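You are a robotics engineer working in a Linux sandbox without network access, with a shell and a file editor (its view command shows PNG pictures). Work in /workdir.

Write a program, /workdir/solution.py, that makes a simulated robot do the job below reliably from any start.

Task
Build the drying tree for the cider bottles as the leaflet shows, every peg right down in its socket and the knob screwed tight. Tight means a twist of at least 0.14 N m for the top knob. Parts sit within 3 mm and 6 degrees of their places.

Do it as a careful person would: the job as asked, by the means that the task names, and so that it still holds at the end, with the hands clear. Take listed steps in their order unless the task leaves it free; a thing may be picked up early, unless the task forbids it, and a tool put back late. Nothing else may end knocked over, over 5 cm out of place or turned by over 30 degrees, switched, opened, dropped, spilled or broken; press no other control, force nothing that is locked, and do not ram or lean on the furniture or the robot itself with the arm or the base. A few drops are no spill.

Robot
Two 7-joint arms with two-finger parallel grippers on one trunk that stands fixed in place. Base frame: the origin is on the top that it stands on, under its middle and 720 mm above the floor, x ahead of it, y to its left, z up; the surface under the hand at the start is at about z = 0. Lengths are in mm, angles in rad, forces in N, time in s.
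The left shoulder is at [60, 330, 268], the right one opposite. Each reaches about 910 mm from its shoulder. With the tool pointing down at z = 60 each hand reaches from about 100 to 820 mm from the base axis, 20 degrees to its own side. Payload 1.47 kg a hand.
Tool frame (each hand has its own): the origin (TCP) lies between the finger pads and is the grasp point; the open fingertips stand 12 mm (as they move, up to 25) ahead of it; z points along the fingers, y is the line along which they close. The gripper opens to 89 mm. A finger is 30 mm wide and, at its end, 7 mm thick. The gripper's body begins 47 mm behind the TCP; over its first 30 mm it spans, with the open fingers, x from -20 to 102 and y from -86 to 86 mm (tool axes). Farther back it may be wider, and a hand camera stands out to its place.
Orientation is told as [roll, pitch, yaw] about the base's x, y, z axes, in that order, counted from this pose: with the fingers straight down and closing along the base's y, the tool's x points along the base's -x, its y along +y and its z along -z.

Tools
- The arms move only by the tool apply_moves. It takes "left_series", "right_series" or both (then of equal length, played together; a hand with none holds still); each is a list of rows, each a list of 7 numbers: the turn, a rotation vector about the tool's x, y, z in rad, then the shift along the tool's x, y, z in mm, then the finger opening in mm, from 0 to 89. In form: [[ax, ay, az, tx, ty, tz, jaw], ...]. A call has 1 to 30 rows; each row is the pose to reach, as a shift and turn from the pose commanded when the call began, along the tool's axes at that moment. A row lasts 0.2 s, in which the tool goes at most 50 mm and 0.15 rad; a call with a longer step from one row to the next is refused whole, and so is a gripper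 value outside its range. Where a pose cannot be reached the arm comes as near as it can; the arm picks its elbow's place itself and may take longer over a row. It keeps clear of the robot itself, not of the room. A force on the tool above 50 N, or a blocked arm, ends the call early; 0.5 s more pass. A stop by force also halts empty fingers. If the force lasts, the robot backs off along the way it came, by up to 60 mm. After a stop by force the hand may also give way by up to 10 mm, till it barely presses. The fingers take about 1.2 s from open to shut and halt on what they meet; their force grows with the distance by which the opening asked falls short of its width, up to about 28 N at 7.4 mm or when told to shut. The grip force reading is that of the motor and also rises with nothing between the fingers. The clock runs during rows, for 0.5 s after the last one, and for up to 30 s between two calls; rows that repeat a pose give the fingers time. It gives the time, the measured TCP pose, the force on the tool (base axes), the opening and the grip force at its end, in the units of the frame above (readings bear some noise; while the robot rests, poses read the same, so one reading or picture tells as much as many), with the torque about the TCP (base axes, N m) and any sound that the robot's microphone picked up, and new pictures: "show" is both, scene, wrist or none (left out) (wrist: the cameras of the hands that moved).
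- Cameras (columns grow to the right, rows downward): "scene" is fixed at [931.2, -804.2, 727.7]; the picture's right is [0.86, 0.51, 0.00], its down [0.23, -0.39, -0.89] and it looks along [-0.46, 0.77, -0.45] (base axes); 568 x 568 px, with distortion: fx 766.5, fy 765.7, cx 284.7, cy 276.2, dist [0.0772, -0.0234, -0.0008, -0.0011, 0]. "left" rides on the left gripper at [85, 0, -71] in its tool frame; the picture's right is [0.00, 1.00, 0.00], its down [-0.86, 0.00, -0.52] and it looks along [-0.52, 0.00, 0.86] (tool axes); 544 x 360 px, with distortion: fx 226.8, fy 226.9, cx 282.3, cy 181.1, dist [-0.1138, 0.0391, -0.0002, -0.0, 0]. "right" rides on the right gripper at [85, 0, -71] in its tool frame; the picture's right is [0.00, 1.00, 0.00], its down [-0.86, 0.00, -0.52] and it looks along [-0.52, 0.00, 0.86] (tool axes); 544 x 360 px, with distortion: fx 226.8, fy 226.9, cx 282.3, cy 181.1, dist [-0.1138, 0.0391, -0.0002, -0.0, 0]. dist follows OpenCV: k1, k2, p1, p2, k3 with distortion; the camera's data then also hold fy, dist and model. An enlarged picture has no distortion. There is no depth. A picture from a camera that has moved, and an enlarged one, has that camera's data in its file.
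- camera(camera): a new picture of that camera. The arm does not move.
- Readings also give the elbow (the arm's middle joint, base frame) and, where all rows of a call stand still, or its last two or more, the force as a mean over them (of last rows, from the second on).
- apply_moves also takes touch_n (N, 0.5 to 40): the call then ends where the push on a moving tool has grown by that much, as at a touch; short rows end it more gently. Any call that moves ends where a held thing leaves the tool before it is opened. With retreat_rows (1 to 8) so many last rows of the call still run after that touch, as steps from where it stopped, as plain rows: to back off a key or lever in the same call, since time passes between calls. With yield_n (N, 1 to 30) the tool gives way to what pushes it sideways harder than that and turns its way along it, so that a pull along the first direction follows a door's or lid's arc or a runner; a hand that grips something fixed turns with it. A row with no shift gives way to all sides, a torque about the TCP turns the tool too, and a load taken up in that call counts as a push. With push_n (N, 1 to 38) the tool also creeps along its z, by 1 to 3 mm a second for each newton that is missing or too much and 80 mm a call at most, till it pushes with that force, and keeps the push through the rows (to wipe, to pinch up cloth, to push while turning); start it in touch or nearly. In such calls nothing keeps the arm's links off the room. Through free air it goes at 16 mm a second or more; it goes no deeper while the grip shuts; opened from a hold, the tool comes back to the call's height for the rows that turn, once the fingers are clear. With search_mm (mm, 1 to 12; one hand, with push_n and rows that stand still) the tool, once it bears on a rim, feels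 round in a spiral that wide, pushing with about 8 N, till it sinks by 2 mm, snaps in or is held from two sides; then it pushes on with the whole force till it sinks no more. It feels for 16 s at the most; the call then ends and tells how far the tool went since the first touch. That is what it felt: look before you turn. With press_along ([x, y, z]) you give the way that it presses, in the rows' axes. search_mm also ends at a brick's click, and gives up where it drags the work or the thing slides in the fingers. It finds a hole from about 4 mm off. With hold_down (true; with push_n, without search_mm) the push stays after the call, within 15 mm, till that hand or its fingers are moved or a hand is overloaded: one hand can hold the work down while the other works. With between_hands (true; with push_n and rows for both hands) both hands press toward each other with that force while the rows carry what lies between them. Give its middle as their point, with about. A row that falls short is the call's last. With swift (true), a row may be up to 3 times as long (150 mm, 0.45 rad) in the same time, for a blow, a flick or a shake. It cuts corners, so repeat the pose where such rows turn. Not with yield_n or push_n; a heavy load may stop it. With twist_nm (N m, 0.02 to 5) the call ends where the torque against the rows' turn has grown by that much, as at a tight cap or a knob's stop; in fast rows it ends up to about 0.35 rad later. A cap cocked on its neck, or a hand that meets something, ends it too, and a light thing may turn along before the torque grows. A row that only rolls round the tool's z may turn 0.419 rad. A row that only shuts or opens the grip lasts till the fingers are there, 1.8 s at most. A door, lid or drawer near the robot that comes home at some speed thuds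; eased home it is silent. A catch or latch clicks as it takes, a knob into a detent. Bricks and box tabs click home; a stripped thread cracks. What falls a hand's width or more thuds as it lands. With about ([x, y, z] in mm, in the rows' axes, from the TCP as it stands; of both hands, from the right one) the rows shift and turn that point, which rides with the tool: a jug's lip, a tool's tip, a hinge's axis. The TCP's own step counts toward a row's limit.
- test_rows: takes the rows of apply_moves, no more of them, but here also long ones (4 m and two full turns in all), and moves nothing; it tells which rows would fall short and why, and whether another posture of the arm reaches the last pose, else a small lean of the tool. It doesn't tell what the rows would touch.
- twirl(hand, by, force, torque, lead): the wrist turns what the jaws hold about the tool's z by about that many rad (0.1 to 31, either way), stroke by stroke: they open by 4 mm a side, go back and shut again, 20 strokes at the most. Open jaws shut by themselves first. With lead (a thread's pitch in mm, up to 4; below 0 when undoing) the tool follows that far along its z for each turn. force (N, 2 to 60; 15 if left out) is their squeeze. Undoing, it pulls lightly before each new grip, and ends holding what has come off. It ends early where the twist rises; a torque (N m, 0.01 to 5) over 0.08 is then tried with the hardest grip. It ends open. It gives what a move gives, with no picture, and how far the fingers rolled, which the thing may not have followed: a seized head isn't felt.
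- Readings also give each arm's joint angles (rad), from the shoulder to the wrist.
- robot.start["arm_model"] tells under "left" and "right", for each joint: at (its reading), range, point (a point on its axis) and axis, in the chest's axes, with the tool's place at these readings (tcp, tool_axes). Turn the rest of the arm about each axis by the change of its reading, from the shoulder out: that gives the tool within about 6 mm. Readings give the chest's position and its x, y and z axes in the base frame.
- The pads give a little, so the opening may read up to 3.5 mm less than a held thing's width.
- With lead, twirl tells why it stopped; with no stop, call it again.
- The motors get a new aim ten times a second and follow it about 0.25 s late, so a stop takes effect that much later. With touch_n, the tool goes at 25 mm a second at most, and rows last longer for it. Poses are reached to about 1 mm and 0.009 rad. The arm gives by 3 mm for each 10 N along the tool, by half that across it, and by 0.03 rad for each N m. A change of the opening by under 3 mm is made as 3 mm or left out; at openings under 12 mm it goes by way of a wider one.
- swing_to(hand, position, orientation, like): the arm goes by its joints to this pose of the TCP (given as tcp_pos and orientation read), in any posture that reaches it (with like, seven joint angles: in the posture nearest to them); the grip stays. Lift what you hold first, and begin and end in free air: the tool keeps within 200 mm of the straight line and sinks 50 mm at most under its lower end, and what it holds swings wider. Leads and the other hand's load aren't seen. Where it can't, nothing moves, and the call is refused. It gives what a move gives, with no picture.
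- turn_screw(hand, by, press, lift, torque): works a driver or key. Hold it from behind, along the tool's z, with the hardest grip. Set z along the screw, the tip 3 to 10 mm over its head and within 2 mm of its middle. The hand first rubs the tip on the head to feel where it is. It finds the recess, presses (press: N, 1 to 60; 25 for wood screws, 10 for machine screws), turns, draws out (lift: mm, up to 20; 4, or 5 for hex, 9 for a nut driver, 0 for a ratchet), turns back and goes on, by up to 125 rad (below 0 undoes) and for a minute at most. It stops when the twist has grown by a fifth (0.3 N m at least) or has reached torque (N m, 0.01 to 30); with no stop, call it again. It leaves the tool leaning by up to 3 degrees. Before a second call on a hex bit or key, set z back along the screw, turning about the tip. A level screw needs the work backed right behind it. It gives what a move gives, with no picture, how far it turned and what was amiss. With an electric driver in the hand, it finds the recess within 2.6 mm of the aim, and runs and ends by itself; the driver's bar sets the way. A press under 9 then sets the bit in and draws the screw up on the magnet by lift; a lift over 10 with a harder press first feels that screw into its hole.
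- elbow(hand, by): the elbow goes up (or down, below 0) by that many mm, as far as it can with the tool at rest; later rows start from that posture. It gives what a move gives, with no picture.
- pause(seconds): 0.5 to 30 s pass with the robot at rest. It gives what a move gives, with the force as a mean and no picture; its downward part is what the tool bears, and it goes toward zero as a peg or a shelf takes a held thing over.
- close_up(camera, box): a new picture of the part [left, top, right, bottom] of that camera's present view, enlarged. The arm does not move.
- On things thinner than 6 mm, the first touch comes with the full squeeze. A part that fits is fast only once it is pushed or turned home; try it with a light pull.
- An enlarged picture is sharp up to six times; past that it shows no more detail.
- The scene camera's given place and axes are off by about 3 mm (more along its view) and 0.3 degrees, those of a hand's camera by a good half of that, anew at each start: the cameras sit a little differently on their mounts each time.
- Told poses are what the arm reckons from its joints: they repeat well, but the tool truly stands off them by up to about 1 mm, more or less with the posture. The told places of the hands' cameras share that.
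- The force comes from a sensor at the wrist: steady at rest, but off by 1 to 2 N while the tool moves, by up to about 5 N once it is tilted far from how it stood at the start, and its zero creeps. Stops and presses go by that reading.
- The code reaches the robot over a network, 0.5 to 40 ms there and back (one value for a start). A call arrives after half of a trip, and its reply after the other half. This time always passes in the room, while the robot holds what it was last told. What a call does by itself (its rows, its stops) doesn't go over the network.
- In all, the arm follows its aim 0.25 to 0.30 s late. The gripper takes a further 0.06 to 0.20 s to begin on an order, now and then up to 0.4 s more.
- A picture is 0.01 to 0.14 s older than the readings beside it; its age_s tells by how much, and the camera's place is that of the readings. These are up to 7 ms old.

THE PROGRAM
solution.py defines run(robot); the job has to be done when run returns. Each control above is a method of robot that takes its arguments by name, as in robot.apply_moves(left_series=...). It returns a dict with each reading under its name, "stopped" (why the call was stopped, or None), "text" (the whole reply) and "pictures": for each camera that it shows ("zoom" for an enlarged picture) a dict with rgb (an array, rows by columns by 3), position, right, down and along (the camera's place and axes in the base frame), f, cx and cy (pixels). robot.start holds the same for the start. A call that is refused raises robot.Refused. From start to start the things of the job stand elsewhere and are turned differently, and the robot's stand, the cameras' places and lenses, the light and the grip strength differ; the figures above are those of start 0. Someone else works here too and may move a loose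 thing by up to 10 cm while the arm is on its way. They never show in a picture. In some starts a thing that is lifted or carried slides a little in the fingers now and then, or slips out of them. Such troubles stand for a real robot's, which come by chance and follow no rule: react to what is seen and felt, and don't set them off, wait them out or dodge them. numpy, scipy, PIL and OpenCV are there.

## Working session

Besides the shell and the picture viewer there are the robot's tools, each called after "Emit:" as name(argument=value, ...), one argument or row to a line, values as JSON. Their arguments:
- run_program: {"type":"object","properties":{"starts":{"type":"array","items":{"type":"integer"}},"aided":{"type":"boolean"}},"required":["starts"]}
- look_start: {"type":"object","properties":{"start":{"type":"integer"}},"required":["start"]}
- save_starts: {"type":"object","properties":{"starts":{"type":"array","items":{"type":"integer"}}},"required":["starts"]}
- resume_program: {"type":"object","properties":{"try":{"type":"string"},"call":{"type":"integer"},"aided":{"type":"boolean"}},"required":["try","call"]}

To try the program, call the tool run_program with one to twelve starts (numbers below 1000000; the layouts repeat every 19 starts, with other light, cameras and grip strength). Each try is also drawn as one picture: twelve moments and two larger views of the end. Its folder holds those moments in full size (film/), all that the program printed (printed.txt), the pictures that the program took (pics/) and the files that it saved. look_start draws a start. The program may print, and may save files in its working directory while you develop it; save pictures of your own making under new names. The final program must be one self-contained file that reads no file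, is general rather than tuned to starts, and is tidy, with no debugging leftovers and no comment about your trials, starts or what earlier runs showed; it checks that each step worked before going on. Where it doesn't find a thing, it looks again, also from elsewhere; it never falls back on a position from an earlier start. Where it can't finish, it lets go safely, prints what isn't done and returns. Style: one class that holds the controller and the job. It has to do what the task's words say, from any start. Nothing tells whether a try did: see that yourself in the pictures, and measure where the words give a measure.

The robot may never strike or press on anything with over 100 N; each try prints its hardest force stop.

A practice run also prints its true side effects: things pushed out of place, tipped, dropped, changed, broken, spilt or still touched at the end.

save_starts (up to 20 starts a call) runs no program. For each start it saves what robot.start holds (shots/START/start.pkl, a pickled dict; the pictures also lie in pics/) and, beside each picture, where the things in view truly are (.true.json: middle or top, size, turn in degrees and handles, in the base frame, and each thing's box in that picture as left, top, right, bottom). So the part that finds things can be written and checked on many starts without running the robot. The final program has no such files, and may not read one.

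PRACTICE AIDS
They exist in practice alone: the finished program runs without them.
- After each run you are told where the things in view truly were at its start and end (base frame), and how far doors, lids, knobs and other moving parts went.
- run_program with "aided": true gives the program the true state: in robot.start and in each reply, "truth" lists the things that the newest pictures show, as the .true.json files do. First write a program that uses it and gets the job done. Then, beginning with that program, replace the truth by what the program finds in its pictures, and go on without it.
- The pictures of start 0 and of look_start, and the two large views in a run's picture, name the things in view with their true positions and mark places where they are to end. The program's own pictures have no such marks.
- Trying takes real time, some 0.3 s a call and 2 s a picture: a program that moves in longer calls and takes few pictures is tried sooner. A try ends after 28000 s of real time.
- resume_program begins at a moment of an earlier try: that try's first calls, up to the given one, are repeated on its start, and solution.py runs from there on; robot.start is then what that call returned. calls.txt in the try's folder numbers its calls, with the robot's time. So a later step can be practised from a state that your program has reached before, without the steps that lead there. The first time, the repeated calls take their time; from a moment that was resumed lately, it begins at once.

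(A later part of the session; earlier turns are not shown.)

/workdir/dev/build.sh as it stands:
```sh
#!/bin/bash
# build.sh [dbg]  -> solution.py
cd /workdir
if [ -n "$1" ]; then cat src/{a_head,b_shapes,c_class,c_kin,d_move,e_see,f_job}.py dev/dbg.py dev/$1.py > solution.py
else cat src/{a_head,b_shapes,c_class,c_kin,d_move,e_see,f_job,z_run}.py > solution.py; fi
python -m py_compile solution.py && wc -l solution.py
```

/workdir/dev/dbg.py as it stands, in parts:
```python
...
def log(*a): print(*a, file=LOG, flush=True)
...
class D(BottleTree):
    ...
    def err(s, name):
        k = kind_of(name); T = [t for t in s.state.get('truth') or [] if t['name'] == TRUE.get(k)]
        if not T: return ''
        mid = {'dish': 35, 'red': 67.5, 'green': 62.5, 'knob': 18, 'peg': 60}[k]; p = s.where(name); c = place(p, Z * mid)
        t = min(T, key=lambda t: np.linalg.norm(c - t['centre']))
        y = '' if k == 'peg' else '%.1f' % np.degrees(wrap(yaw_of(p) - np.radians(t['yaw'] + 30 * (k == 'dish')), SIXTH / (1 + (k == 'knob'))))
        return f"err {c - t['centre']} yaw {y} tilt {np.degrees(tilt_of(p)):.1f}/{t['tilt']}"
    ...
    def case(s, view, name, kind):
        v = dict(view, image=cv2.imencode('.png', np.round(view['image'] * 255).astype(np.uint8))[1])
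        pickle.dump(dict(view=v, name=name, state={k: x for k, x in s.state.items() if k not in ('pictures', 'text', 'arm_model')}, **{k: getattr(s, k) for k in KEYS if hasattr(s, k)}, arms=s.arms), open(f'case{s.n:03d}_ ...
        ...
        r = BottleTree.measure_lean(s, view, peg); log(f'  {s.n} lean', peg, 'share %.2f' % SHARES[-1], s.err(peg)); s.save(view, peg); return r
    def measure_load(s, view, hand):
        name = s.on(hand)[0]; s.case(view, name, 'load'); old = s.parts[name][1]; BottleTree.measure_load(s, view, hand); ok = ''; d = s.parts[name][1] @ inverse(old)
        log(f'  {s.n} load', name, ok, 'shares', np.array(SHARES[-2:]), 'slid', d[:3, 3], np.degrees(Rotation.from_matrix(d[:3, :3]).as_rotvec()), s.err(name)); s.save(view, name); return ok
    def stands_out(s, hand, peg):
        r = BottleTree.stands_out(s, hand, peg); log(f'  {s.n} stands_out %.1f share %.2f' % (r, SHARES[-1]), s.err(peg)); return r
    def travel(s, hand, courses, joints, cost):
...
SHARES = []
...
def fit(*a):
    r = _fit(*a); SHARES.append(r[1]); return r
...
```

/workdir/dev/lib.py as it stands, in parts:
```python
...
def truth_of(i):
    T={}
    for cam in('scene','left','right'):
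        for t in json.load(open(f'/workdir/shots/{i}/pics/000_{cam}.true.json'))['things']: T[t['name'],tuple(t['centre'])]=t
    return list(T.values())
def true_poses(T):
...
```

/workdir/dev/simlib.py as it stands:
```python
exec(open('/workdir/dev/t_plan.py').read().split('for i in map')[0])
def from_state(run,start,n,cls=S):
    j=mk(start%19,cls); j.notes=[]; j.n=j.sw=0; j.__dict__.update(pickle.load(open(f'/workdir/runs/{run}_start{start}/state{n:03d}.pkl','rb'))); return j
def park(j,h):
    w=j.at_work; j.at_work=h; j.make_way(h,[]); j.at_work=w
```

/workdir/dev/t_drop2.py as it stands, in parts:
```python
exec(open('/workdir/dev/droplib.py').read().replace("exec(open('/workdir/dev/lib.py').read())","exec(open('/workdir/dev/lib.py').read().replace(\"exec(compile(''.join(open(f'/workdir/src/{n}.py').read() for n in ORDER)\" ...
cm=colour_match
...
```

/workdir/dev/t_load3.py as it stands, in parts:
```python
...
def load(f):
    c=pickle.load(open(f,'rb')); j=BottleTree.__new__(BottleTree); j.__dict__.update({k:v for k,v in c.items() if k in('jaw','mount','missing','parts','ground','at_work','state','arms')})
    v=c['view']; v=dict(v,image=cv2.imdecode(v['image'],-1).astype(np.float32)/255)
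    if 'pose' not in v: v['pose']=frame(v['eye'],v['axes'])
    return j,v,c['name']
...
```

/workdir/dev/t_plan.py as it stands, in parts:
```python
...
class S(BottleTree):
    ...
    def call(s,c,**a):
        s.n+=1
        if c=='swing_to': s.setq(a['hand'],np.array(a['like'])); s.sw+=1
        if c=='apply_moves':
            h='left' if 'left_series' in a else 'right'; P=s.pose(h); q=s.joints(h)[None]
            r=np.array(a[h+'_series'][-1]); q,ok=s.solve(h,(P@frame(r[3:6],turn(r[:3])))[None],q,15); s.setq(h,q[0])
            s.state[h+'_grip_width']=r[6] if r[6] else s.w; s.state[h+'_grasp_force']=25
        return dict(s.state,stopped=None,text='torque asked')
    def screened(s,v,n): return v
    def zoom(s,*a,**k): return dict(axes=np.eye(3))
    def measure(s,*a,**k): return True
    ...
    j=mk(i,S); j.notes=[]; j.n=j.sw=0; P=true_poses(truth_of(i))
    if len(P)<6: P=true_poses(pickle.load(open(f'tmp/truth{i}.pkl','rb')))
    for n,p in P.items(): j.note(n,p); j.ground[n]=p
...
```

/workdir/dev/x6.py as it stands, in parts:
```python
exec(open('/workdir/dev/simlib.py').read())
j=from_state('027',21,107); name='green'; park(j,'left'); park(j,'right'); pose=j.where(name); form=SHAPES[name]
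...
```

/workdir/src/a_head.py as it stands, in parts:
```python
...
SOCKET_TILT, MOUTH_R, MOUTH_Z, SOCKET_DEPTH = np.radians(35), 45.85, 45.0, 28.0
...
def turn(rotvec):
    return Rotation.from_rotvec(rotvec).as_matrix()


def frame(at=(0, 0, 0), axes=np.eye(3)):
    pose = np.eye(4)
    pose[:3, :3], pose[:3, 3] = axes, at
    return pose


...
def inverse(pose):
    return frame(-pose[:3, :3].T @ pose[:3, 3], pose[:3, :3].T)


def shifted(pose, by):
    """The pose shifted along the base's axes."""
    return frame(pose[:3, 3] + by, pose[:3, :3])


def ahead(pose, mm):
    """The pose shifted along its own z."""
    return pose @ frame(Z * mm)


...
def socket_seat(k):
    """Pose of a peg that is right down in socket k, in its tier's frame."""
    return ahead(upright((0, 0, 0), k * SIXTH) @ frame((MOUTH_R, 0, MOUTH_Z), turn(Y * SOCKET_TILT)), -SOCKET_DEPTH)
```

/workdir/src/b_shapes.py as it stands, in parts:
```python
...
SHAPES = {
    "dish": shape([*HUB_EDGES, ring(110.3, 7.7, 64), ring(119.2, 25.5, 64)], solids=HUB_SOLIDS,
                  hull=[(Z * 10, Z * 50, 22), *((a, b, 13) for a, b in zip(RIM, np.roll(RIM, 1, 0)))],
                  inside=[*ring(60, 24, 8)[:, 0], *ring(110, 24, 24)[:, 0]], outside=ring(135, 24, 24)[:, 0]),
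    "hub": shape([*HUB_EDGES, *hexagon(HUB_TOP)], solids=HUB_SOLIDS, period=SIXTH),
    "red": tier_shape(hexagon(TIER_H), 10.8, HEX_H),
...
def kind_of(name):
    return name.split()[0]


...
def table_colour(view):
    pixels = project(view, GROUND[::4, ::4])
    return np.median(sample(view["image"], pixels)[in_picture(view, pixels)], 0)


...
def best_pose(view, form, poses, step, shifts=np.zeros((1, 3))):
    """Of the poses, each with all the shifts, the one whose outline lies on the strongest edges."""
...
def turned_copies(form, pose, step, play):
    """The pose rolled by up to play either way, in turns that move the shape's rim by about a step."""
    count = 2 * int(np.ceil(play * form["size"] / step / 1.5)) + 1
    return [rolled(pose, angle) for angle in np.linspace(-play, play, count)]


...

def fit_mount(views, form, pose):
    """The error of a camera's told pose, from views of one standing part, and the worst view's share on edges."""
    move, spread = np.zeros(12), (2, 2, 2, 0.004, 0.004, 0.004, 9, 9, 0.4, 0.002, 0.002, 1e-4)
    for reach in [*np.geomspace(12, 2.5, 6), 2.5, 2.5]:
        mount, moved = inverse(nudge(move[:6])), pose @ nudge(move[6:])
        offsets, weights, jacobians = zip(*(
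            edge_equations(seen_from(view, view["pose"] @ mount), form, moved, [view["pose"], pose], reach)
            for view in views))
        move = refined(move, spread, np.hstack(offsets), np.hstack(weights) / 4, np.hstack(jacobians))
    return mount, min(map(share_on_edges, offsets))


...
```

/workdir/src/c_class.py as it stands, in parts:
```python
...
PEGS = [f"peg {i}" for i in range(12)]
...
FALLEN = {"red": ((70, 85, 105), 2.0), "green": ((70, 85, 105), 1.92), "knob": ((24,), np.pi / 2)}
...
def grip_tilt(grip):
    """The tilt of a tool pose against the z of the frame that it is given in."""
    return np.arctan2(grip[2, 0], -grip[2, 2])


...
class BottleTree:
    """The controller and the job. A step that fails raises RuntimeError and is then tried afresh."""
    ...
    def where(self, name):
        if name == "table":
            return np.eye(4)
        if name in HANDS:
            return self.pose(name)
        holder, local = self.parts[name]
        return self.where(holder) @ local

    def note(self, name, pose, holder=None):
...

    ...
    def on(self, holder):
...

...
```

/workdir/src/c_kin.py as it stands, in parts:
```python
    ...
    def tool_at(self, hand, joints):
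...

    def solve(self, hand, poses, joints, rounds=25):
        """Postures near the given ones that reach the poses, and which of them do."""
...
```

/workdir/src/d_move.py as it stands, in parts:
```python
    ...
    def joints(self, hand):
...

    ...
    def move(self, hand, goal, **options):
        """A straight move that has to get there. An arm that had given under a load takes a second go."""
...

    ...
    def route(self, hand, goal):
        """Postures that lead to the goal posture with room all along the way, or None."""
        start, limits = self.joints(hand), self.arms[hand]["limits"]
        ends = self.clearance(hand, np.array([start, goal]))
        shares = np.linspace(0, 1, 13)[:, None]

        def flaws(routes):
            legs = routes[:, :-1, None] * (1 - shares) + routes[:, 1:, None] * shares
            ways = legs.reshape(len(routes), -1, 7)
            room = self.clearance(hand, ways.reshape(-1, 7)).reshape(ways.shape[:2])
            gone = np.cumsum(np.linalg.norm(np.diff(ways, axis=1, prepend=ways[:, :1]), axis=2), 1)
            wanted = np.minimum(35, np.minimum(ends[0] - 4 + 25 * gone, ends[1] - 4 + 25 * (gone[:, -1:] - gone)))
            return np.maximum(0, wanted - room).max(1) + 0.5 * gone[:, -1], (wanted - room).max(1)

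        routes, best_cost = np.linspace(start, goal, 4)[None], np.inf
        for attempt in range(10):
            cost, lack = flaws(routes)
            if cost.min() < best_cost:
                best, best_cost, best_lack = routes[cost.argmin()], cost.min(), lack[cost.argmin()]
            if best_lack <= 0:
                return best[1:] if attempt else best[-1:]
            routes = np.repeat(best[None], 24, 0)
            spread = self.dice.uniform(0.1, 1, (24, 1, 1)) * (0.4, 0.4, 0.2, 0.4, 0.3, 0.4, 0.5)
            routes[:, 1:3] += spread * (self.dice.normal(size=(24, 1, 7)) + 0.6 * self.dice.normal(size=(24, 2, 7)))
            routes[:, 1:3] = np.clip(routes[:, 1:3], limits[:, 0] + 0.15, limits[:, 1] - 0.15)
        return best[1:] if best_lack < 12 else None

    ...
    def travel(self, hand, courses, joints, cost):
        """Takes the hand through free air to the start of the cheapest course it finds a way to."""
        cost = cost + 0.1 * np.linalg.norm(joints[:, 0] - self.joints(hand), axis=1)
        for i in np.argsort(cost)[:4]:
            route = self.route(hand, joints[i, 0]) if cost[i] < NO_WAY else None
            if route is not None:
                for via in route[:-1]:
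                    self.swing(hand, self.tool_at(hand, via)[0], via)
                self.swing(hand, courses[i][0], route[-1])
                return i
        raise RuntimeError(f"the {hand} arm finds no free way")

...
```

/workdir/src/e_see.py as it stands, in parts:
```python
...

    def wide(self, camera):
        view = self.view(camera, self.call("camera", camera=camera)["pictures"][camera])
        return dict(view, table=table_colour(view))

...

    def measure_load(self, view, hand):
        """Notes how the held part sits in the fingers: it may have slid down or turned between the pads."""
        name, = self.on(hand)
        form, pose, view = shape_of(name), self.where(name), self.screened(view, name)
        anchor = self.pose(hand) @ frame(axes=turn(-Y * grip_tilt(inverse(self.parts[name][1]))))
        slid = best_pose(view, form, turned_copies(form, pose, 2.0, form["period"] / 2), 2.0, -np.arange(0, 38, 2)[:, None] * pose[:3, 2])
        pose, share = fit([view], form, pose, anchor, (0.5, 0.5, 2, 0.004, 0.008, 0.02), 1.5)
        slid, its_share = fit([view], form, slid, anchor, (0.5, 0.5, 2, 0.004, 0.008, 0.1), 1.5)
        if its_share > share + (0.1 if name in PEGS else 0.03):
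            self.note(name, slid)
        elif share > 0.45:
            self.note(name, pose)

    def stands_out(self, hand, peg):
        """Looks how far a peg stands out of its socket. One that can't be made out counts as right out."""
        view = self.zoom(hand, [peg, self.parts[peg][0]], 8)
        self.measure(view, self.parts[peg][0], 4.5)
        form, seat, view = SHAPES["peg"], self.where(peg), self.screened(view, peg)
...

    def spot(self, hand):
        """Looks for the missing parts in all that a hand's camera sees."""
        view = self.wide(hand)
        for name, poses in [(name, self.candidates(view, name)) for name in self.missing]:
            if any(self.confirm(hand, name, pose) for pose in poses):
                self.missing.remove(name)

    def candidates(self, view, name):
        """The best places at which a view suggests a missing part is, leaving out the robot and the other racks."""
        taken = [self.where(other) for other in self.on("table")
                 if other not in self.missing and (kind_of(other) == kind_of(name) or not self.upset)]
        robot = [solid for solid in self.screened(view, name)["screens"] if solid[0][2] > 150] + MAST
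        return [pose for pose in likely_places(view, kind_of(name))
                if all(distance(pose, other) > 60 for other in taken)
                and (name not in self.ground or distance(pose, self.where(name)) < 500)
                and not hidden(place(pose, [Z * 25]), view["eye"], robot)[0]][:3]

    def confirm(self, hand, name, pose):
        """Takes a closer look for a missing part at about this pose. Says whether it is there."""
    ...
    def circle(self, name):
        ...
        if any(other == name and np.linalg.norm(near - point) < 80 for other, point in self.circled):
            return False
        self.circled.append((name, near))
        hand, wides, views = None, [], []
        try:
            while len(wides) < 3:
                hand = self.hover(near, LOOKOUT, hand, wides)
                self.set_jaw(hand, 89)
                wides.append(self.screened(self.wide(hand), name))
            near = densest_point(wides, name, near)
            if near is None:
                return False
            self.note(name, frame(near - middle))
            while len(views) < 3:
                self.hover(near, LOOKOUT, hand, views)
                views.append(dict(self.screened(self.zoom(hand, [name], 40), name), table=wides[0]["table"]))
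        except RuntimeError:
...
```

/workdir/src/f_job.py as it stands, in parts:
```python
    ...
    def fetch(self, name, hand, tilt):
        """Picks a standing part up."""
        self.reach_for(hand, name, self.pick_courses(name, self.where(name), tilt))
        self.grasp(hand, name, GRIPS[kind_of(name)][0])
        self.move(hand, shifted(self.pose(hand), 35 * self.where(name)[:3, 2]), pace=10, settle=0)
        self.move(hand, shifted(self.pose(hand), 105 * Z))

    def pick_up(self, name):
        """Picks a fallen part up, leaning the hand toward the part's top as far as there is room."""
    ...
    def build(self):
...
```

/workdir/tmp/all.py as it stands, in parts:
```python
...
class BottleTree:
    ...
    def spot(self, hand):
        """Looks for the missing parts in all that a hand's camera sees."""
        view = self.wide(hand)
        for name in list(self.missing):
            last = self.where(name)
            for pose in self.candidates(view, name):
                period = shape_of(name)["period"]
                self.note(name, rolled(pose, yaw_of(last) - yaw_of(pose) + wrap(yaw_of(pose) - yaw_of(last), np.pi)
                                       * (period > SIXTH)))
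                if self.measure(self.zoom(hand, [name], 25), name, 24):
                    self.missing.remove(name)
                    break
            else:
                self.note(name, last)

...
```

```bash
cd /workdir && cat > dev/ed.py <<'E'
def sub(p,a,b,new):
    p='/workdir/src/'+p+'.py'; s=open(p).read(); i=s.index(a); k=s.index(b,i) if b else len(s); open(p,'w').write(s[:i]+new+s[k:])
def rep(p,a,b):
    p='/workdir/'+(p if '/' in p else 'src/'+p)+'.py'; s=open(p).read(); assert s.count(a)==1,(a,s.count(a)); open(p,'w').write(s.replace(a,b))
E
python - <<'E'
exec(open('dev/ed.py').read())
sub('e_see','    def wide(','    def zoom(','''    def wide(self, camera, name=None):
        view = self.view(camera, self.call("camera", camera=camera)["pictures"][camera])
        return dict(self.screened(view, name), table=table_colour(view))

''')
rep('e_see','self.screened(self.wide(hand), name)','self.wide(hand, name)')
rep('e_see','''        for name, poses in [(name, self.candidates(view, name)) for name in self.missing]:
            if any(self.confirm(hand, name, pose) for pose in poses):
''','''        for name in list(self.missing):
            if any(self.confirm(hand, name, pose) for pose in self.candidates(view, name)):
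''')
rep('e_see','self.screened(view, name)["screens"] if','view["screens"] if')
sub('e_see','    def measure_load(','    def spot(','''    def measure_load(self, view, hand):
        """Notes how the held part sits in the fingers: it may have slid down or turned between the pads."""
        name, = self.on(hand)
        anchor = self.pose(hand) @ frame(axes=turn(-Y * grip_tilt(inverse(self.parts[name][1]))))
        found = fit_slid(self.screened(view, name), kind_of(name), self.where(name), anchor, -36)
        if found is not None:
            self.note(name, found)

    def stands_out(self, hand, peg):
        """Looks how far a peg stands out of its socket. One that can't be made out counts as right out."""
        view = self.zoom(hand, [peg, self.parts[peg][0]], 8)
        self.measure(view, self.parts[peg][0], 4.5)
        seat = self.where(peg)
        found = fit_slid(self.screened(view, peg), "peg", seat, ahead(seat, SOCKET_DEPTH), SOCKET_DEPTH)
        return SOCKET_DEPTH if found is None else (inverse(seat) @ found)[2, 3]

''')
rep('b_shapes','def fit_mount(','''def fit_slid(view, kind, pose, anchor, most):
    """Pose of a part that may have turned about its axis and slid along it by so much at the most, or None."""
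    form, slides = SHAPES[kind], np.linspace(0, most, 19)[:, None] * pose[:3, 2]
    slid = best_pose(view, form, turned_copies(form, pose, 2.0, form["period"] / 2), 2.0, slides)
    pose, share = fit([view], form, pose, anchor, (0.5, 0.5, 2, 0.004, 0.008, 0.02), 1.5)
    slid, its_share = fit([view], form, slid, anchor, (0.5, 0.5, 2, 0.004, 0.008, 0.1), 1.5)
    if its_share > share + (0.1 if kind == "peg" else 0.03):  # a peg's outline changes little as it slides
        return slid
    return pose if share > 0.45 else None


def fit_mount(''')
sub('d_move','        routes, best_cost = np.linspace','            routes = np.repeat(','''        def raised(joints, heights):
            tools = np.array([shifted(self.tool_at(hand, joints)[0], up * Z) for up in heights])
            return [joints, *self.solve(hand, tools, np.tile(joints, (len(tools), 1)), 8)[0]]

        vias = product(raised(start, (40, 80, 120, 160, 200, 250)), raised(goal, (50, 120)))
        routes, best_cost = np.array([[start, *pair, goal] for pair in vias]), np.inf
        for _ in range(10):
            cost, lack = flaws(routes)
            if cost.min() < best_cost:
                best, best_cost, best_lack = routes[cost.argmin()], cost.min(), lack[cost.argmin()]
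            if best_lack <= 0:
                break
''')
rep('d_move','        return best[1:] if best_lack < 12 else None','        return [via for via in best[1:3] if (via != start).any() and (via != goal).any()] if best_lack < 12 else None')
rep('d_move','"""Postures that lead to the goal posture with room all along the way, or None."""','"""Postures to pass on a short, low way to the goal posture with room all along it, or None."""')
rep('d_move','for via in route[:-1]:','for via in route:')
rep('d_move','courses[i][0], route[-1])','courses[i][0], joints[i, 0])')
rep('f_job','''        """Picks a standing part up."""''','''        """Picks a standing part up, no higher than it needs to come free."""''')
rep('f_job','''        self.move(hand, shifted(self.pose(hand), 35 * self.where(name)[:3, 2]), pace=10, settle=0)
        self.move(hand, shifted(self.pose(hand), 105 * Z))
''','''        self.move(hand, shifted(self.pose(hand), 35 * self.where(name)[:3, 2]), pace=10, settle=0)
        if name in PEGS:
            self.move(hand, shifted(self.pose(hand), 105 * Z))
''')
rep('dev/dbg',"r = BottleTree.stands_out(s, hand, peg); log(f'  {s.n} stands_out %.1f share %.2f' % (r, SHARES[-1]), s.err(peg)); return r","r = BottleTree.stands_out(s, hand, peg); log(f'  {s.n} stands_out %.1f shares' % r, np.array(SHARES[-2:]), s.err(peg)); s.case(s.last_zoom, peg, 'out'); return r\n    def zoom(s, *a, **k): s.last_zoom = BottleTree.zoom(s, *a, **k); return s.last_zoom")
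E
cat > dev/t_route.py <<'E'
exec(open('/workdir/dev/simlib.py').read())
class R(S):
    def swing(s,h,goal,joints,splits=3):
        S.swing(s,h,goal,joints)
        for n in s.on(h):
            if n in FALLEN: s.notes.append(str(s.where(n)[:3,3].round().astype(int).tolist()))
    def put_pegs(s,t):
        for k in range(6): s.parts[PEGS[[0,1,2,6,7,8,3,4,5,9,10,11][k+6*(t=='green')]]]=(t,socket_seat(k))
for i in map(int,sys.argv[1:]):
    j=mk(i,R); j.notes=[]; j.n=j.sw=0; P=true_poses(truth_of(i))
    if len(P)<6: P=true_poses(pickle.load(open(f'tmp/truth{i}.pkl','rb')))
    for n,p in P.items(): j.note(n,p); j.ground[n]=p
    j.missing=[]; t0=time.time(); j.build(); print(i,'%.0fs'%(time.time()-t0),j.n,j.sw,' '.join(j.notes),flush=True)
E
export OMP_NUM_THREADS=1; (python dev/t_route.py 0 1 2 > tmp/r1.txt &  python dev/t_route.py 13 14 15 > tmp/r2.txt; wait); cat tmp/r1.txt tmp/r2.txt | grep -v built
```

```text
0 4s 102 22 Rred [292, 221, 104] Lgreen [291, 670, 155] [292, 221, 219] Lknob [292, 221, 324]
1 6s 113 22 Lred [344, 94, 104] Lgreen [581, 35, 115] [344, 94, 269] [344, 94, 219] Lknob/0.3 [691, 218, 85] Lknob [344, 94, 324]
2 4s 104 24 Lred [342, 107, 104] Lgreen [342, 107, 269] [342, 107, 219] Lknob [695, 367, 115] [342, 107, 324]
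13 5s 100 20 Rred [257, 291, 104] Lgreen [483, 465, 155] [257, 291, 219] Lknob [257, 291, 324]
14 6s 117 26 Lred [412, 155, 104] Lgreen [617, 311, 155] [412, 155, 219] Lknob/0.3 [730, 293, 85] Lknob [412, 155, 324]
15 7s 113 22 Lred [392, 140, 104] Lgreen [392, 140, 269] [392, 140, 219] Lknob/0.3 [704, 196, 85] Lknob [392, 140, 324]
```

```bash
cd /workdir; OMP_NUM_THREADS=1 python dev/t_plan.py 8; dev/build.sh full
```

```text
The tree is built.
8 74s 399 103 Lred L2 L9 R4 L6 L1 L0 Lgreen Lknob R3 L10 R5 L8 L7 L11
1617 solution.py
```

Emit:
run_program(
  starts=[119,120,121,122,123,124,128,129],
  aided=true,
)

```text
start 119: the program ran to its end; ended at 863 s after 435 calls; force stops 0; side effects: none; picture: runs/029_start119/film.png
truly, at the start (base frame, mm): drip dish middle [416.0, 66.0, 35.0], turned -126.0 degrees; red tier middle [329.0, -200.0, 68.0], turned 38.0 degrees; green tier middle [639.0, 185.0, 63.0], turned 175.0 degrees; bottle peg middle [158.0, -134.0, 66.0], turned 57.0 degrees; bottle peg middle [186.0, -90.0, 66.0], turned 57.0 degrees; bottle peg middle [215.0, -47.0, 66.0], turned 57.0 degrees; bottle peg middle [114.0, -105.0, 66.0], turned 57.0 degrees; bottle peg middle [143.0, -62.0, 66.0], turned 57.0 degrees; bottle peg middle [171.0, -18.0, 66.0], turned 57.0 degrees; bottle peg middle [520.0, 319.0, 66.0], turned 26.0 degrees; bottle peg middle [567.0, 341.0, 66.0], turned 26.0 degrees; bottle peg middle [614.0, 364.0, 66.0], turned 26.0 degrees; bottle peg middle [497.0, 365.0, 66.0], turned 26.0 degrees; bottle peg middle [544.0, 388.0, 66.0], turned 26.0 degrees; bottle peg middle [591.0, 411.0, 66.0], turned 26.0 degrees; top knob middle [767.0, 287.0, 18.0], turned -37.0 degrees
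truly, at the end (base frame, mm): drip dish middle [416.0, 66.0, 35.0], turned -126.0 degrees; red tier middle [415.0, 66.0, 118.0], turned 54.0 degrees; green tier middle [415.0, 66.0, 228.0], turned 143.0 degrees; bottle peg middle [351.0, 73.0, 121.0], turned 28.0 degrees; bottle peg middle [407.0, 0.0, 235.0], turned 75.0 degrees; bottle peg middle [468.0, 26.0, 235.0], turned -8.0 degrees; bottle peg middle [355.0, 39.0, 235.0], turned 66.0 degrees; bottle peg middle [441.0, 7.0, 121.0], turned -31.0 degrees; bottle peg middle [363.0, 106.0, 235.0], turned 74.0 degrees; bottle peg middle [377.0, 14.0, 121.0], turned -36.0 degrees; bottle peg middle [424.0, 131.0, 235.0], turned 19.0 degrees; bottle peg middle [479.0, 59.0, 121.0], turned -42.0 degrees; bottle peg middle [454.0, 118.0, 121.0], turned 54.0 degrees; bottle peg middle [390.0, 125.0, 121.0], turned 49.0 degrees; bottle peg middle [475.0, 91.0, 236.0], turned 58.0 degrees; top knob middle [415.0, 66.0, 298.0], turned -7.0 degrees
The tree is built.
calls 435 t 862.9 cpu 98

start 120: the program ran to its end; ended at 812 s after 412 calls; force stops 0; side effects: none; picture: runs/029_start120/film.png
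truly, at the start (base frame, mm): drip dish middle [392.0, 116.0, 35.0], turned 52.0 degrees; red tier middle [260.0, -221.0, 68.0], turned 60.0 degrees; green tier middle [676.0, 153.0, 63.0], turned -140.0 degrees; bottle peg middle [156.0, -88.0, 66.0], turned 27.0 degrees; bottle peg middle [202.0, -64.0, 66.0], turned 27.0 degrees; bottle peg middle [248.0, -40.0, 66.0], turned 27.0 degrees; bottle peg middle [132.0, -42.0, 66.0], turned 27.0 degrees; bottle peg middle [178.0, -18.0, 66.0], turned 27.0 degrees; bottle peg middle [224.0, 6.0, 66.0], turned 27.0 degrees; bottle peg middle [557.0, 295.0, 66.0], turned 26.0 degrees; bottle peg middle [603.0, 318.0, 66.0], turned 26.0 degrees; bottle peg middle [650.0, 341.0, 66.0], turned 26.0 degrees; bottle peg middle [534.0, 342.0, 66.0], turned 26.0 degrees; bottle peg middle [580.0, 365.0, 66.0], turned 26.0 degrees; bottle peg middle [627.0, 388.0, 66.0], turned 26.0 degrees; top knob middle [727.0, 275.0, 18.0], turned 93.0 degrees
truly, at the end (base frame, mm): drip dish middle [392.0, 116.0, 35.0], turned 52.0 degrees; red tier middle [392.0, 116.0, 118.0], turned 112.0 degrees; green tier middle [392.0, 116.0, 228.0], turned -158.0 degrees; bottle peg middle [368.0, 176.0, 121.0], turned 147.0 degrees; bottle peg middle [353.0, 65.0, 121.0], turned 16.0 degrees; bottle peg middle [444.0, 76.0, 235.0], turned 2.0 degrees; bottle peg middle [382.0, 51.0, 235.0], turned 15.0 degrees; bottle peg middle [340.0, 157.0, 235.0], turned 47.0 degrees; bottle peg middle [328.0, 125.0, 121.0], turned 57.0 degrees; bottle peg middle [456.0, 108.0, 121.0], turned -8.0 degrees; bottle peg middle [401.0, 180.0, 236.0], turned 48.0 degrees; bottle peg middle [417.0, 57.0, 121.0], turned 22.0 degrees; bottle peg middle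 [452.0, 141.0, 235.0], turned 22.0 degrees; bottle peg middle [432.0, 167.0, 121.0], turned 17.0 degrees; bottle peg middle [332.0, 91.0, 236.0], turned -44.0 degrees; top knob middle [392.0, 116.0, 298.0], turned -127.0 degrees
The tree is built.
calls 412 t 811.9 cpu 95

start 121: the program ran to its end; ended at 860 s after 442 calls; force stops 0; side effects: none; picture: runs/029_start121/film.png
truly, at the start (base frame, mm): drip dish middle [394.0, 165.0, 35.0], turned 42.0 degrees; red tier middle [364.0, -141.0, 68.0], turned 46.0 degrees; green tier middle [695.0, 181.0, 63.0], turned 146.0 degrees; bottle peg middle [193.0, -82.0, 66.0], turned 25.0 degrees; bottle peg middle [240.0, -60.0, 66.0], turned 25.0 degrees; bottle peg middle [287.0, -38.0, 66.0], turned 25.0 degrees; bottle peg middle [171.0, -35.0, 66.0], turned 25.0 degrees; bottle peg middle [218.0, -13.0, 66.0], turned 25.0 degrees; bottle peg middle [265.0, 9.0, 66.0], turned 25.0 degrees; bottle peg middle [604.0, 307.0, 66.0], turned 54.0 degrees; bottle peg middle [634.0, 349.0, 66.0], turned 54.0 degrees; bottle peg middle [665.0, 391.0, 66.0], turned 54.0 degrees; bottle peg middle [562.0, 338.0, 66.0], turned 54.0 degrees; bottle peg middle [592.0, 380.0, 66.0], turned 54.0 degrees; bottle peg middle [623.0, 422.0, 66.0], turned 54.0 degrees; top knob middle [763.0, 349.0, 18.0], turned 39.0 degrees
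truly, at the end (base frame, mm): drip dish middle [394.0, 165.0, 35.0], turned 42.0 degrees; red tier middle [394.0, 166.0, 118.0], turned 41.0 degrees; green tier middle [394.0, 166.0, 228.0], turned 131.0 degrees; bottle peg middle [456.0, 145.0, 121.0], turned 97.0 degrees; bottle peg middle [416.0, 228.0, 235.0], turned 102.0 degrees; bottle peg middle [333.0, 187.0, 121.0], turned 71.0 degrees; bottle peg middle [407.0, 102.0, 121.0], turned 66.0 degrees; bottle peg middle [329.0, 154.0, 235.0], turned 71.0 degrees; bottle peg middle [437.0, 116.0, 235.0], turned -60.0 degrees; bottle peg middle [382.0, 229.0, 121.0], turned 102.0 degrees; bottle peg middle [443.0, 208.0, 121.0], turned 77.0 degrees; bottle peg middle [457.0, 179.0, 236.0], turned 46.0 degrees; bottle peg middle [351.0, 215.0, 236.0], turned 65.0 degrees; bottle peg middle [373.0, 105.0, 236.0], turned 5.0 degrees; bottle peg middle [346.0, 123.0, 121.0], turned -51.0 degrees; top knob middle [394.0, 166.0, 298.0], turned 101.0 degrees
Setback: the red is not where it was
The tree is built.
calls 442 t 859.8 cpu 99

start 122: the program ran to its end; ended at 892 s after 451 calls; force stops 0; side effects: none; picture: runs/029_start122/film.png
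truly, at the start (base frame, mm): drip dish middle [347.0, 105.0, 35.0], turned -56.0 degrees; red tier middle [305.0, -174.0, 68.0], turned -19.0 degrees; green tier middle [609.0, 175.0, 63.0], turned -43.0 degrees; bottle peg middle [120.0, -142.0, 66.0], turned 29.0 degrees; bottle peg middle [165.0, -117.0, 66.0], turned 29.0 degrees; bottle peg middle [210.0, -92.0, 66.0], turned 29.0 degrees; bottle peg middle [94.0, -97.0, 66.0], turned 29.0 degrees; bottle peg middle [140.0, -71.0, 66.0], turned 29.0 degrees; bottle peg middle [185.0, -46.0, 66.0], turned 29.0 degrees; bottle peg middle [536.0, 273.0, 66.0], turned 77.0 degrees; bottle peg middle [548.0, 323.0, 66.0], turned 77.0 degrees; bottle peg middle [560.0, 374.0, 66.0], turned 77.0 degrees; bottle peg middle [486.0, 285.0, 66.0], turned 77.0 degrees; bottle peg middle [498.0, 335.0, 66.0], turned 77.0 degrees; bottle peg middle [510.0, 386.0, 66.0], turned 77.0 degrees; top knob middle [758.0, 248.0, 18.0], turned 62.0 degrees
truly, at the end (base frame, mm): drip dish middle [347.0, 105.0, 35.0], turned -56.0 degrees; red tier middle [347.0, 105.0, 118.0], turned 4.0 degrees; green tier middle [347.0, 105.0, 228.0], turned -86.0 degrees; bottle peg middle [411.0, 109.0, 121.0], turned 81.0 degrees; bottle peg middle [283.0, 101.0, 121.0], turned 38.0 degrees; bottle peg middle [405.0, 75.0, 235.0], turned -38.0 degrees; bottle peg middle [343.0, 171.0, 235.0], turned 127.0 degrees; bottle peg middle [311.0, 158.0, 121.0], turned 35.0 degrees; bottle peg middle [288.0, 135.0, 235.0], turned 58.0 degrees; bottle peg middle [401.0, 141.0, 236.0], turned 98.0 degrees; bottle peg middle [319.0, 47.0, 121.0], turned -1.0 degrees; bottle peg middle [351.0, 40.0, 236.0], turned 4.0 degrees; bottle peg middle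 [383.0, 51.0, 121.0], turned 8.0 degrees; bottle peg middle [375.0, 163.0, 121.0], turned 65.0 degrees; bottle peg middle [293.0, 68.0, 235.0], turned -5.0 degrees; top knob middle [347.0, 105.0, 298.0], turned 94.0 degrees
The tree is built.
calls 451 t 892.2 cpu 100

start 123: the program ran to its end; ended at 904 s after 467 calls; force stops 0; side effects: none; picture: runs/029_start123/film.png
truly, at the start (base frame, mm): drip dish middle [357.0, 84.0, 35.0], turned 61.0 degrees; red tier middle [268.0, -221.0, 68.0], turned 164.0 degrees; green tier middle [645.0, 145.0, 63.0], turned 43.0 degrees; bottle peg middle [140.0, -163.0, 66.0], turned 35.0 degrees; bottle peg middle [183.0, -133.0, 66.0], turned 35.0 degrees; bottle peg middle [225.0, -103.0, 66.0], turned 35.0 degrees; bottle peg middle [110.0, -120.0, 66.0], turned 35.0 degrees; bottle peg middle [153.0, -90.0, 66.0], turned 35.0 degrees; bottle peg middle [195.0, -60.0, 66.0], turned 35.0 degrees; bottle peg middle [569.0, 275.0, 66.0], turned 36.0 degrees; bottle peg middle [611.0, 305.0, 66.0], turned 36.0 degrees; bottle peg middle [653.0, 336.0, 66.0], turned 36.0 degrees; bottle peg middle [538.0, 317.0, 66.0], turned 36.0 degrees; bottle peg middle [580.0, 347.0, 66.0], turned 36.0 degrees; bottle peg middle [622.0, 378.0, 66.0], turned 36.0 degrees; top knob middle [774.0, 283.0, 18.0], turned 28.0 degrees
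truly, at the end (base frame, mm): drip dish middle [357.0, 84.0, 35.0], turned 61.0 degrees; red tier middle [357.0, 84.0, 118.0], turned -180.0 degrees; green tier middle [357.0, 84.0, 228.0], turned 30.0 degrees; bottle peg middle [389.0, 140.0, 121.0], turned 126.0 degrees; bottle peg middle [358.0, 150.0, 235.0], turned 119.0 degrees; bottle peg middle [414.0, 51.0, 235.0], turned -1.0 degrees; bottle peg middle [357.0, 18.0, 235.0], turned 47.0 degrees; bottle peg middle [325.0, 140.0, 121.0], turned 31.0 degrees; bottle peg middle [300.0, 116.0, 235.0], turned 66.0 degrees; bottle peg middle [390.0, 28.0, 121.0], turned 30.0 degrees; bottle peg middle [422.0, 84.0, 121.0], turned 0.0 degrees; bottle peg middle [413.0, 117.0, 236.0], turned 31.0 degrees; bottle peg middle [326.0, 27.0, 121.0], turned -29.0 degrees; bottle peg middle [301.0, 51.0, 236.0], turned -60.0 degrees; bottle peg middle [293.0, 84.0, 121.0], turned -65.0 degrees; top knob middle [357.0, 84.0, 298.0], turned 61.0 degrees
The tree is built.
calls 467 t 904.1 cpu 101

start 124: the program ran to its end; ended at 878 s after 438 calls; force stops 0; side effects: none; picture: runs/029_start124/film.png
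truly, at the start (base frame, mm): drip dish middle [426.0, 75.0, 35.0], turned -129.0 degrees; red tier middle [316.0, -134.0, 68.0], turned 65.0 degrees; green tier middle [696.0, 185.0, 63.0], turned 71.0 degrees; bottle peg middle [142.0, -79.0, 66.0], turned 35.0 degrees; bottle peg middle [185.0, -49.0, 66.0], turned 35.0 degrees; bottle peg middle [228.0, -20.0, 66.0], turned 35.0 degrees; bottle peg middle [113.0, -37.0, 66.0], turned 35.0 degrees; bottle peg middle [155.0, -7.0, 66.0], turned 35.0 degrees; bottle peg middle [198.0, 23.0, 66.0], turned 35.0 degrees; bottle peg middle [602.0, 280.0, 66.0], turned 54.0 degrees; bottle peg middle [632.0, 322.0, 66.0], turned 54.0 degrees; bottle peg middle [663.0, 364.0, 66.0], turned 54.0 degrees; bottle peg middle [560.0, 310.0, 66.0], turned 54.0 degrees; bottle peg middle [590.0, 353.0, 66.0], turned 54.0 degrees; bottle peg middle [621.0, 395.0, 66.0], turned 54.0 degrees; top knob middle [800.0, 264.0, 18.0], turned 17.0 degrees
truly, at the end (base frame, mm): drip dish middle [426.0, 75.0, 35.0], turned -129.0 degrees; red tier middle [426.0, 76.0, 118.0], turned 111.0 degrees; green tier middle [426.0, 76.0, 228.0], turned 81.0 degrees; bottle peg middle [386.0, 25.0, 121.0], turned 50.0 degrees; bottle peg middle [375.0, 117.0, 235.0], turned 109.0 degrees; bottle peg middle [477.0, 34.0, 235.0], turned -10.0 degrees; bottle peg middle [467.0, 126.0, 121.0], turned 87.0 degrees; bottle peg middle [450.0, 15.0, 121.0], turned -34.0 degrees; bottle peg middle [363.0, 86.0, 121.0], turned 56.0 degrees; bottle peg middle [486.0, 99.0, 236.0], turned -1.0 degrees; bottle peg middle [437.0, 140.0, 236.0], turned 48.0 degrees; bottle peg middle [490.0, 66.0, 121.0], turned -9.0 degrees; bottle peg middle [417.0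, 11.0, 235.0], turned -22.0 degrees; bottle peg middle [404.0, 136.0, 121.0], turned 46.0 degrees; bottle peg middle [366.0, 52.0, 236.0], turned -15.0 degrees; top knob middle [426.0, 76.0, 298.0], turned 51.0 degrees
The tree is built.
calls 438 t 877.8 cpu 98

start 128: the program ran to its end; ended at 908 s after 457 calls; force stops 0; side effects: none; picture: runs/029_start128/film.png
truly, at the start (base frame, mm): drip dish middle [412.0, 155.0, 35.0], turned 137.0 degrees; red tier middle [219.0, -128.0, 68.0], turned -12.0 degrees; green tier middle [617.0, 311.0, 63.0], turned 34.0 degrees; bottle peg middle [109.0, 33.0, 66.0], turned 40.0 degrees; bottle peg middle [149.0, 66.0, 66.0], turned 40.0 degrees; bottle peg middle [189.0, 99.0, 66.0], turned 40.0 degrees; bottle peg middle [76.0, 73.0, 66.0], turned 40.0 degrees; bottle peg middle [116.0, 106.0, 66.0], turned 40.0 degrees; bottle peg middle [156.0, 139.0, 66.0], turned 40.0 degrees; bottle peg middle [491.0, 413.0, 66.0], turned 49.0 degrees; bottle peg middle [525.0, 452.0, 66.0], turned 49.0 degrees; bottle peg middle [558.0, 492.0, 66.0], turned 49.0 degrees; bottle peg middle [451.0, 447.0, 66.0], turned 49.0 degrees; bottle peg middle [485.0, 486.0, 66.0], turned 49.0 degrees; bottle peg middle [519.0, 526.0, 66.0], turned 49.0 degrees; top knob middle [810.0, 327.0, 18.0], turned 153.0 degrees
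truly, at the end (base frame, mm): drip dish middle [412.0, 155.0, 35.0], turned 137.0 degrees; red tier middle [412.0, 155.0, 118.0], turned 17.0 degrees; green tier middle [412.0, 154.0, 228.0], turned -13.0 degrees; bottle peg middle [350.0, 137.0, 121.0], turned 106.0 degrees; bottle peg middle [476.0, 139.0, 235.0], turned -21.0 degrees; bottle peg middle [430.0, 91.0, 235.0], turned -12.0 degrees; bottle peg middle [348.0, 170.0, 235.0], turned 46.0 degrees; bottle peg middle [365.0, 199.0, 121.0], turned 47.0 degrees; bottle peg middle [459.0, 111.0, 121.0], turned -45.0 degrees; bottle peg middle [456.0, 202.0, 236.0], turned 48.0 degrees; bottle peg middle [427.0, 217.0, 121.0], turned 42.0 degrees; bottle peg middle [368.0, 106.0, 235.0], turned -43.0 degrees; bottle peg middle [398.0, 91.0, 121.0], turned -38.0 degrees; bottle peg middle [474.0, 173.0, 121.0], turned 17.0 degrees; bottle peg middle [393.0, 216.0, 236.0], turned 43.0 degrees; top knob middle [412.0, 154.0, 298.0], turned -133.0 degrees
The tree is built.
calls 457 t 907.9 cpu 99

start 129: the program ran to its end; ended at 844 s after 428 calls; force stops 0; side effects: none; picture: runs/029_start129/film.png
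truly, at the start (base frame, mm): drip dish middle [392.0, 140.0, 35.0], turned 47.0 degrees; red tier middle [342.0, -131.0, 68.0], turned 119.0 degrees; green tier middle [689.0, 159.0, 63.0], turned 146.0 degrees; bottle peg middle [210.0, -107.0, 66.0], turned 68.0 degrees; bottle peg middle [230.0, -59.0, 66.0], turned 68.0 degrees; bottle peg middle [249.0, -11.0, 66.0], turned 68.0 degrees; bottle peg middle [162.0, -87.0, 66.0], turned 68.0 degrees; bottle peg middle [181.0, -39.0, 66.0], turned 68.0 degrees; bottle peg middle [201.0, 9.0, 66.0], turned 68.0 degrees; bottle peg middle [615.0, 269.0, 66.0], turned 35.0 degrees; bottle peg middle [658.0, 299.0, 66.0], turned 35.0 degrees; bottle peg middle [701.0, 329.0, 66.0], turned 35.0 degrees; bottle peg middle [585.0, 312.0, 66.0], turned 35.0 degrees; bottle peg middle [628.0, 342.0, 66.0], turned 35.0 degrees; bottle peg middle [671.0, 371.0, 66.0], turned 35.0 degrees; top knob middle [782.0, 210.0, 18.0], turned 59.0 degrees
truly, at the end (base frame, mm): drip dish middle [392.0, 140.0, 35.0], turned 47.0 degrees; red tier middle [392.0, 140.0, 118.0], turned 167.0 degrees; green tier middle [392.0, 140.0, 228.0], turned 137.0 degrees; bottle peg middle [406.0, 205.0, 235.0], turned 173.0 degrees; bottle peg middle [374.0, 202.0, 121.0], turned 172.0 degrees; bottle peg middle [441.0, 96.0, 235.0], turned 29.0 degrees; bottle peg middle [344.0, 186.0, 235.0], turned 94.0 degrees; bottle peg middle [329.0, 120.0, 235.0], turned 89.0 degrees; bottle peg middle [329.0, 155.0, 121.0], turned 104.0 degrees; bottle peg middle [411.0, 78.0, 121.0], turned -8.0 degrees; bottle peg middle [455.0, 125.0, 121.0], turned 22.0 degrees; bottle peg middle [377.0, 76.0, 235.0], turned -13.0 degrees; bottle peg middle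 [348.0, 93.0, 121.0], turned -44.0 degrees; bottle peg middle [437.0, 187.0, 121.0], turned 47.0 degrees; bottle peg middle [454.0, 160.0, 236.0], turned 18.0 degrees; top knob middle [392.0, 140.0, 298.0], turned 137.0 degrees
The tree is built.
calls 428 t 844.2 cpu 98
```

```bash
cd /workdir && grep -h stands_out runs/029_start119/log.txt | cut -c1-120; cat runs/029_*/log.txt | grep stands_out | awk '{print $3}' | sort -n | tr '\n' ' '; echo; grep -c press_home runs/029_*/log.txt | tr '\n' ' '; echo; grep -h 'short' runs/029_*/log.txt | awk '{print $2}' | sort -n | tr '\n' ' '; ls runs/029_start119 | grep -v -E '^(v|state|case)'; python -c "
import json;print(open('/workdir/shots/0/pics/000_scene.true.json').read()[:1200])"
```

```text
  82 stands_out 1.8 shares [0.8  0.69] err [-1.26 -0.73  0.2 ] yaw  tilt 34.9/34
  102 stands_out 0.3 shares [0.86 0.86] err [-1.36 -0.83  0.75] yaw  tilt 35.0/35
  125 stands_out -1.4 shares [0.7 0.7] err [-1.75  0.9   0.77] yaw  tilt 35.0/35
  146 stands_out -0.3 shares [0.8 0.8] err [-0.51 -0.16  0.07] yaw  tilt 34.9/35
  168 stands_out -1.2 shares [0.68 0.68] err [-2.34 -0.47  0.88] yaw  tilt 34.9/35
  189 stands_out 1.0 shares [0.54 0.54] err [-1.98  1.56  0.6 ] yaw  tilt 34.9/36
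  281 stands_out 28.0 shares [0.34 0.33] err [-0.4   1.    1.14] yaw  tilt 34.9/37
  313 stands_out 3.7 shares [0.65 0.63] err [-1.4  -0.78  0.57] yaw  tilt 34.9/35
  334 stands_out 28.0 shares [0.23 0.28] err [ 0.81 -0.9   1.46] yaw  tilt 35.0/37
  366 stands_out 11.1 shares [0.22 0.35] err [-0.06  1.11  1.72] yaw  tilt 34.9/37
  393 stands_out 28.0 shares [0.22 0.22] err [-0.83  1.    1.5 ] yaw  tilt 34.8/37
  422 stands_out 28.0 shares [0.38 0.47] err [-2.47 -1.43  0.58] yaw  tilt 34.9/36
-2.5 -1.8 -1.7 -1.7 -1.7 -1.4 -1.4 -1.2 -1.2 -1.2 -1.2 -1.1 -1.0 -1.0 -0.9 -0.8 -0.8 -0.8 -0.6 -0.6 -0.6 -0.5 -0.5 -0.5 -0.4 -0.4 -0.4 -0.4 -0.3 -0.3 -0.3 -0.3 -0.3 -0.2 -0.2 -0.1 -0.1 -0.0 0.0 0.0 0.1 0.1 0.1 0.3 0.3 0.3 0.3 0.3 0.4 0.5 0.6 0.6 0.8 0.8 0.9 1.0 1.0 1.2 1.4 1.8 2.1 2.4 2.5 3.7 5.1 8.2 9.4 10.9 11.1 28.0 28.0 28.0 28.0 28.0 28.0 28.0 28.0 28.0 28.0 28.0 28.0 28.0 28.0 28.0 28.0 28.0 28.0 28.0 28.0 28.0 28.0 28.0 28.0 28.0 28.0 28.0 
runs/029_start119/log.txt:5 runs/029_start120/log.txt:3 runs/029_start121/log.txt:4 runs/029_start122/log.txt:6 runs/029_start123/log.txt:5 runs/029_start124/log.txt:3 runs/029_start128/log.txt:4 runs/029_start129/log.txt:3 
-4.9 -3.4 -3.2 -3.2 -3.2 -2.9 -2.9 -2.9 -2.9 -2.8 -2.7 -2.7 -2.6 -2.4 -2.4 -2.3 -2.3 -2.1 -2.1 -1.9 -1.9 -1.9 -1.8 -1.7 -1.7 -1.5 -1.4 -1.4 -1.3 -1.3 -1.3 -1.3 -1.3 -1.3 -1.2 -1.2 -1.1 -1.1 -1.1 -1.1 -1.1 -1.1 -1.0 -1.0 -1.0 -1.0 -1.0 -1.0 -0.9 -0.9 -0.9 -0.9 -0.9 -0.9 -0.9 -0.9 -0.9 -0.9 -0.8 -0.8 -0.8 -0.8 -0.8 -0.7 -0.7 -0.7 -0.7 -0.7 -0.7 -0.7 -0.7 -0.7 -0.7 -0.7 -0.7 -0.7 -0.6 -0.6 -0.6 -0.6 -0.6 -0.6 -0.6 -0.6 -0.6 -0.5 -0.5 -0.5 -0.4 -0.4 -0.4 -0.4 -0.3 -0.3 -0.3 -0.3 -0.3 -0.3 -0.3 -0.3 -0.3 -0.3 -0.3 -0.2 -0.2 -0.2 -0.2 -0.2 -0.2 -0.2 -0.2 -0.1 -0.1 -0.1 -0.1 -0.1 -0.0 -0.0 -0.0 0.0 0.0 0.0 0.0 0.1 0.1 0.1 0.1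 0.2 0.2 0.2 0.2 0.2 0.2 0.2 0.2 0.3 0.4 0.4 0.4 0.4 0.5 0.7 0.8 1.0 1.2 8.4 8.5 8.5 8.6 8.7 8.7 8.7 8.8 calls.txt
film
film.png
log.txt
pics
printed.txt
solution.py
{"time_s": 0.0, "things": [{"name": "drip dish", "centre": [292.0, 221.0, 35.0], "size": [248.0, 248.0, 70.0], "yaw": 170.0, "tilt": 0, "foot_top_z": [0.0, 70.0], "box": [205, 284, 343, 363]}, {"name": "red tier", "centre": [390.0, -150.0, 68.0], "size": [108.0, 96.0, 135.0], "yaw": 82.0, "tilt": 0, "foot_top_z": [0.0, 135.0], "box": [155, 381, 232, 475]}, {"name": "green tier", "centre": [291.0, 670.0, 63.0], "size": [108.0, 96.0, 125.0], "yaw": -170.0, "tilt": 0, "foot_top_z": [0.0, 125.0], "box": [355, 189, 402, 245]}, {"name": "bottle peg", "centre": [239.0, -95.0, 66.0], "size": [12.0, 12.0, 120.0], "yaw": 77.0, "tilt": 0, "foot_top_z": [6.0, 126.0], "box": [127, 340, 141, 397]}, {"name": "bottle peg", "centre": [251.0, -44.0, 66.0], "size": [12.0, 12.0, 120.0], "yaw": 77.0, "tilt": 0, "foot_top_z": [6.0, 126.0], "box": [155, 327, 168, 383]}, {"name": "bottle peg", "centre": [263.0, 6.0, 66.0], "size": [12.0, 12.0, 120.0], "yaw": 77.0, "tilt": 0, "foot_top_z": [6.0, 126.0], "box": [182, 315, 193, 370]}, {"name": "bottle peg", "centre": [188.0, -83.0, 66.0], "size": [12.0, 12.0, 120.0], "yaw": 77.0, "tilt": 0, "foot_top_z": [6.0, 126.0], "box": [106, 327, 120, 384]}, {"name": "
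```

```bash
cd /workdir && cat > dev/t_out.py <<'E'
exec(open('/workdir/dev/t_load3.py').read().split('rows={}')[0])
def look(view,seat,sway):
    form=SHAPES['peg']; anchor=ahead(seat,14); res=[]
    for out in (0,6,12,18):
        p,s=fit([view],form,ahead(seat,out),anchor,(0.4,0.4,2,sway,sway,1e-3),2.5); res.append(((inverse(seat)@p)[2,3],s))
    return res
R={}
for f in sorted(glob.glob('runs/029*/case*_out.pkl')):
    j,v,n=load(f); v=j.screened(v,n); seat=j.where(n)
    for d in (0,8):
        R.setdefault((j.parts[n][0],d),[]).append(look(v,ahead(seat,-d),0.02))
for k,r in R.items():
    r=np.array(r); print(k,'out0',np.percentile(r[:,0,0],(0,5,50,95,100)),'share0',np.percentile(r[:,0,1],(0,5,50,95,100)),'gain',np.percentile(r[:,1:,1].max(1)-r[:,0,1],(0,5,50,95,100)))
E
OMP_NUM_THREADS=1 python dev/t_out.py; python - <<'E'
import cv2,glob,numpy as np,pickle
ims=[cv2.imdecode(pickle.load(open(f'/workdir/runs/029_start119/case{n:03d}_out.pkl','rb'))['view']['image'],-1)[...,::-1] for n in (82,189,281,334,366,422)]
cv2.imwrite('/workdir/tmp/a.jpg',cv2.resize(np.vstack([np.hstack(ims[:3]),np.hstack(ims[3:])]),None,fx=0.75,fy=0.75))
E
```

```text
('red', 0) out0 [0.09 0.33 1.1  1.95 2.39] share0 [0.65 0.71 0.82 0.87 0.92] gain [-0.34 -0.29 -0.21  0.01  0.07]
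('red', 8) out0 [0.04 0.47 1.86 3.98 4.33] share0 [0.38 0.48 0.59 0.79 0.81] gain [0.04 0.05 0.21 0.34 0.4 ]
('green', 0) out0 [-0.97 -0.5   0.36  1.98  3.8 ] share0 [0.15 0.17 0.37 0.87 0.89] gain [-0.49 -0.42 -0.01  0.15  0.2 ]
('green', 8) out0 [-1.02 -0.37  0.23  4.2   4.33] share0 [0.11 0.18 0.34 0.77 0.84] gain [-0.16 -0.03  0.07  0.4   0.49]
```

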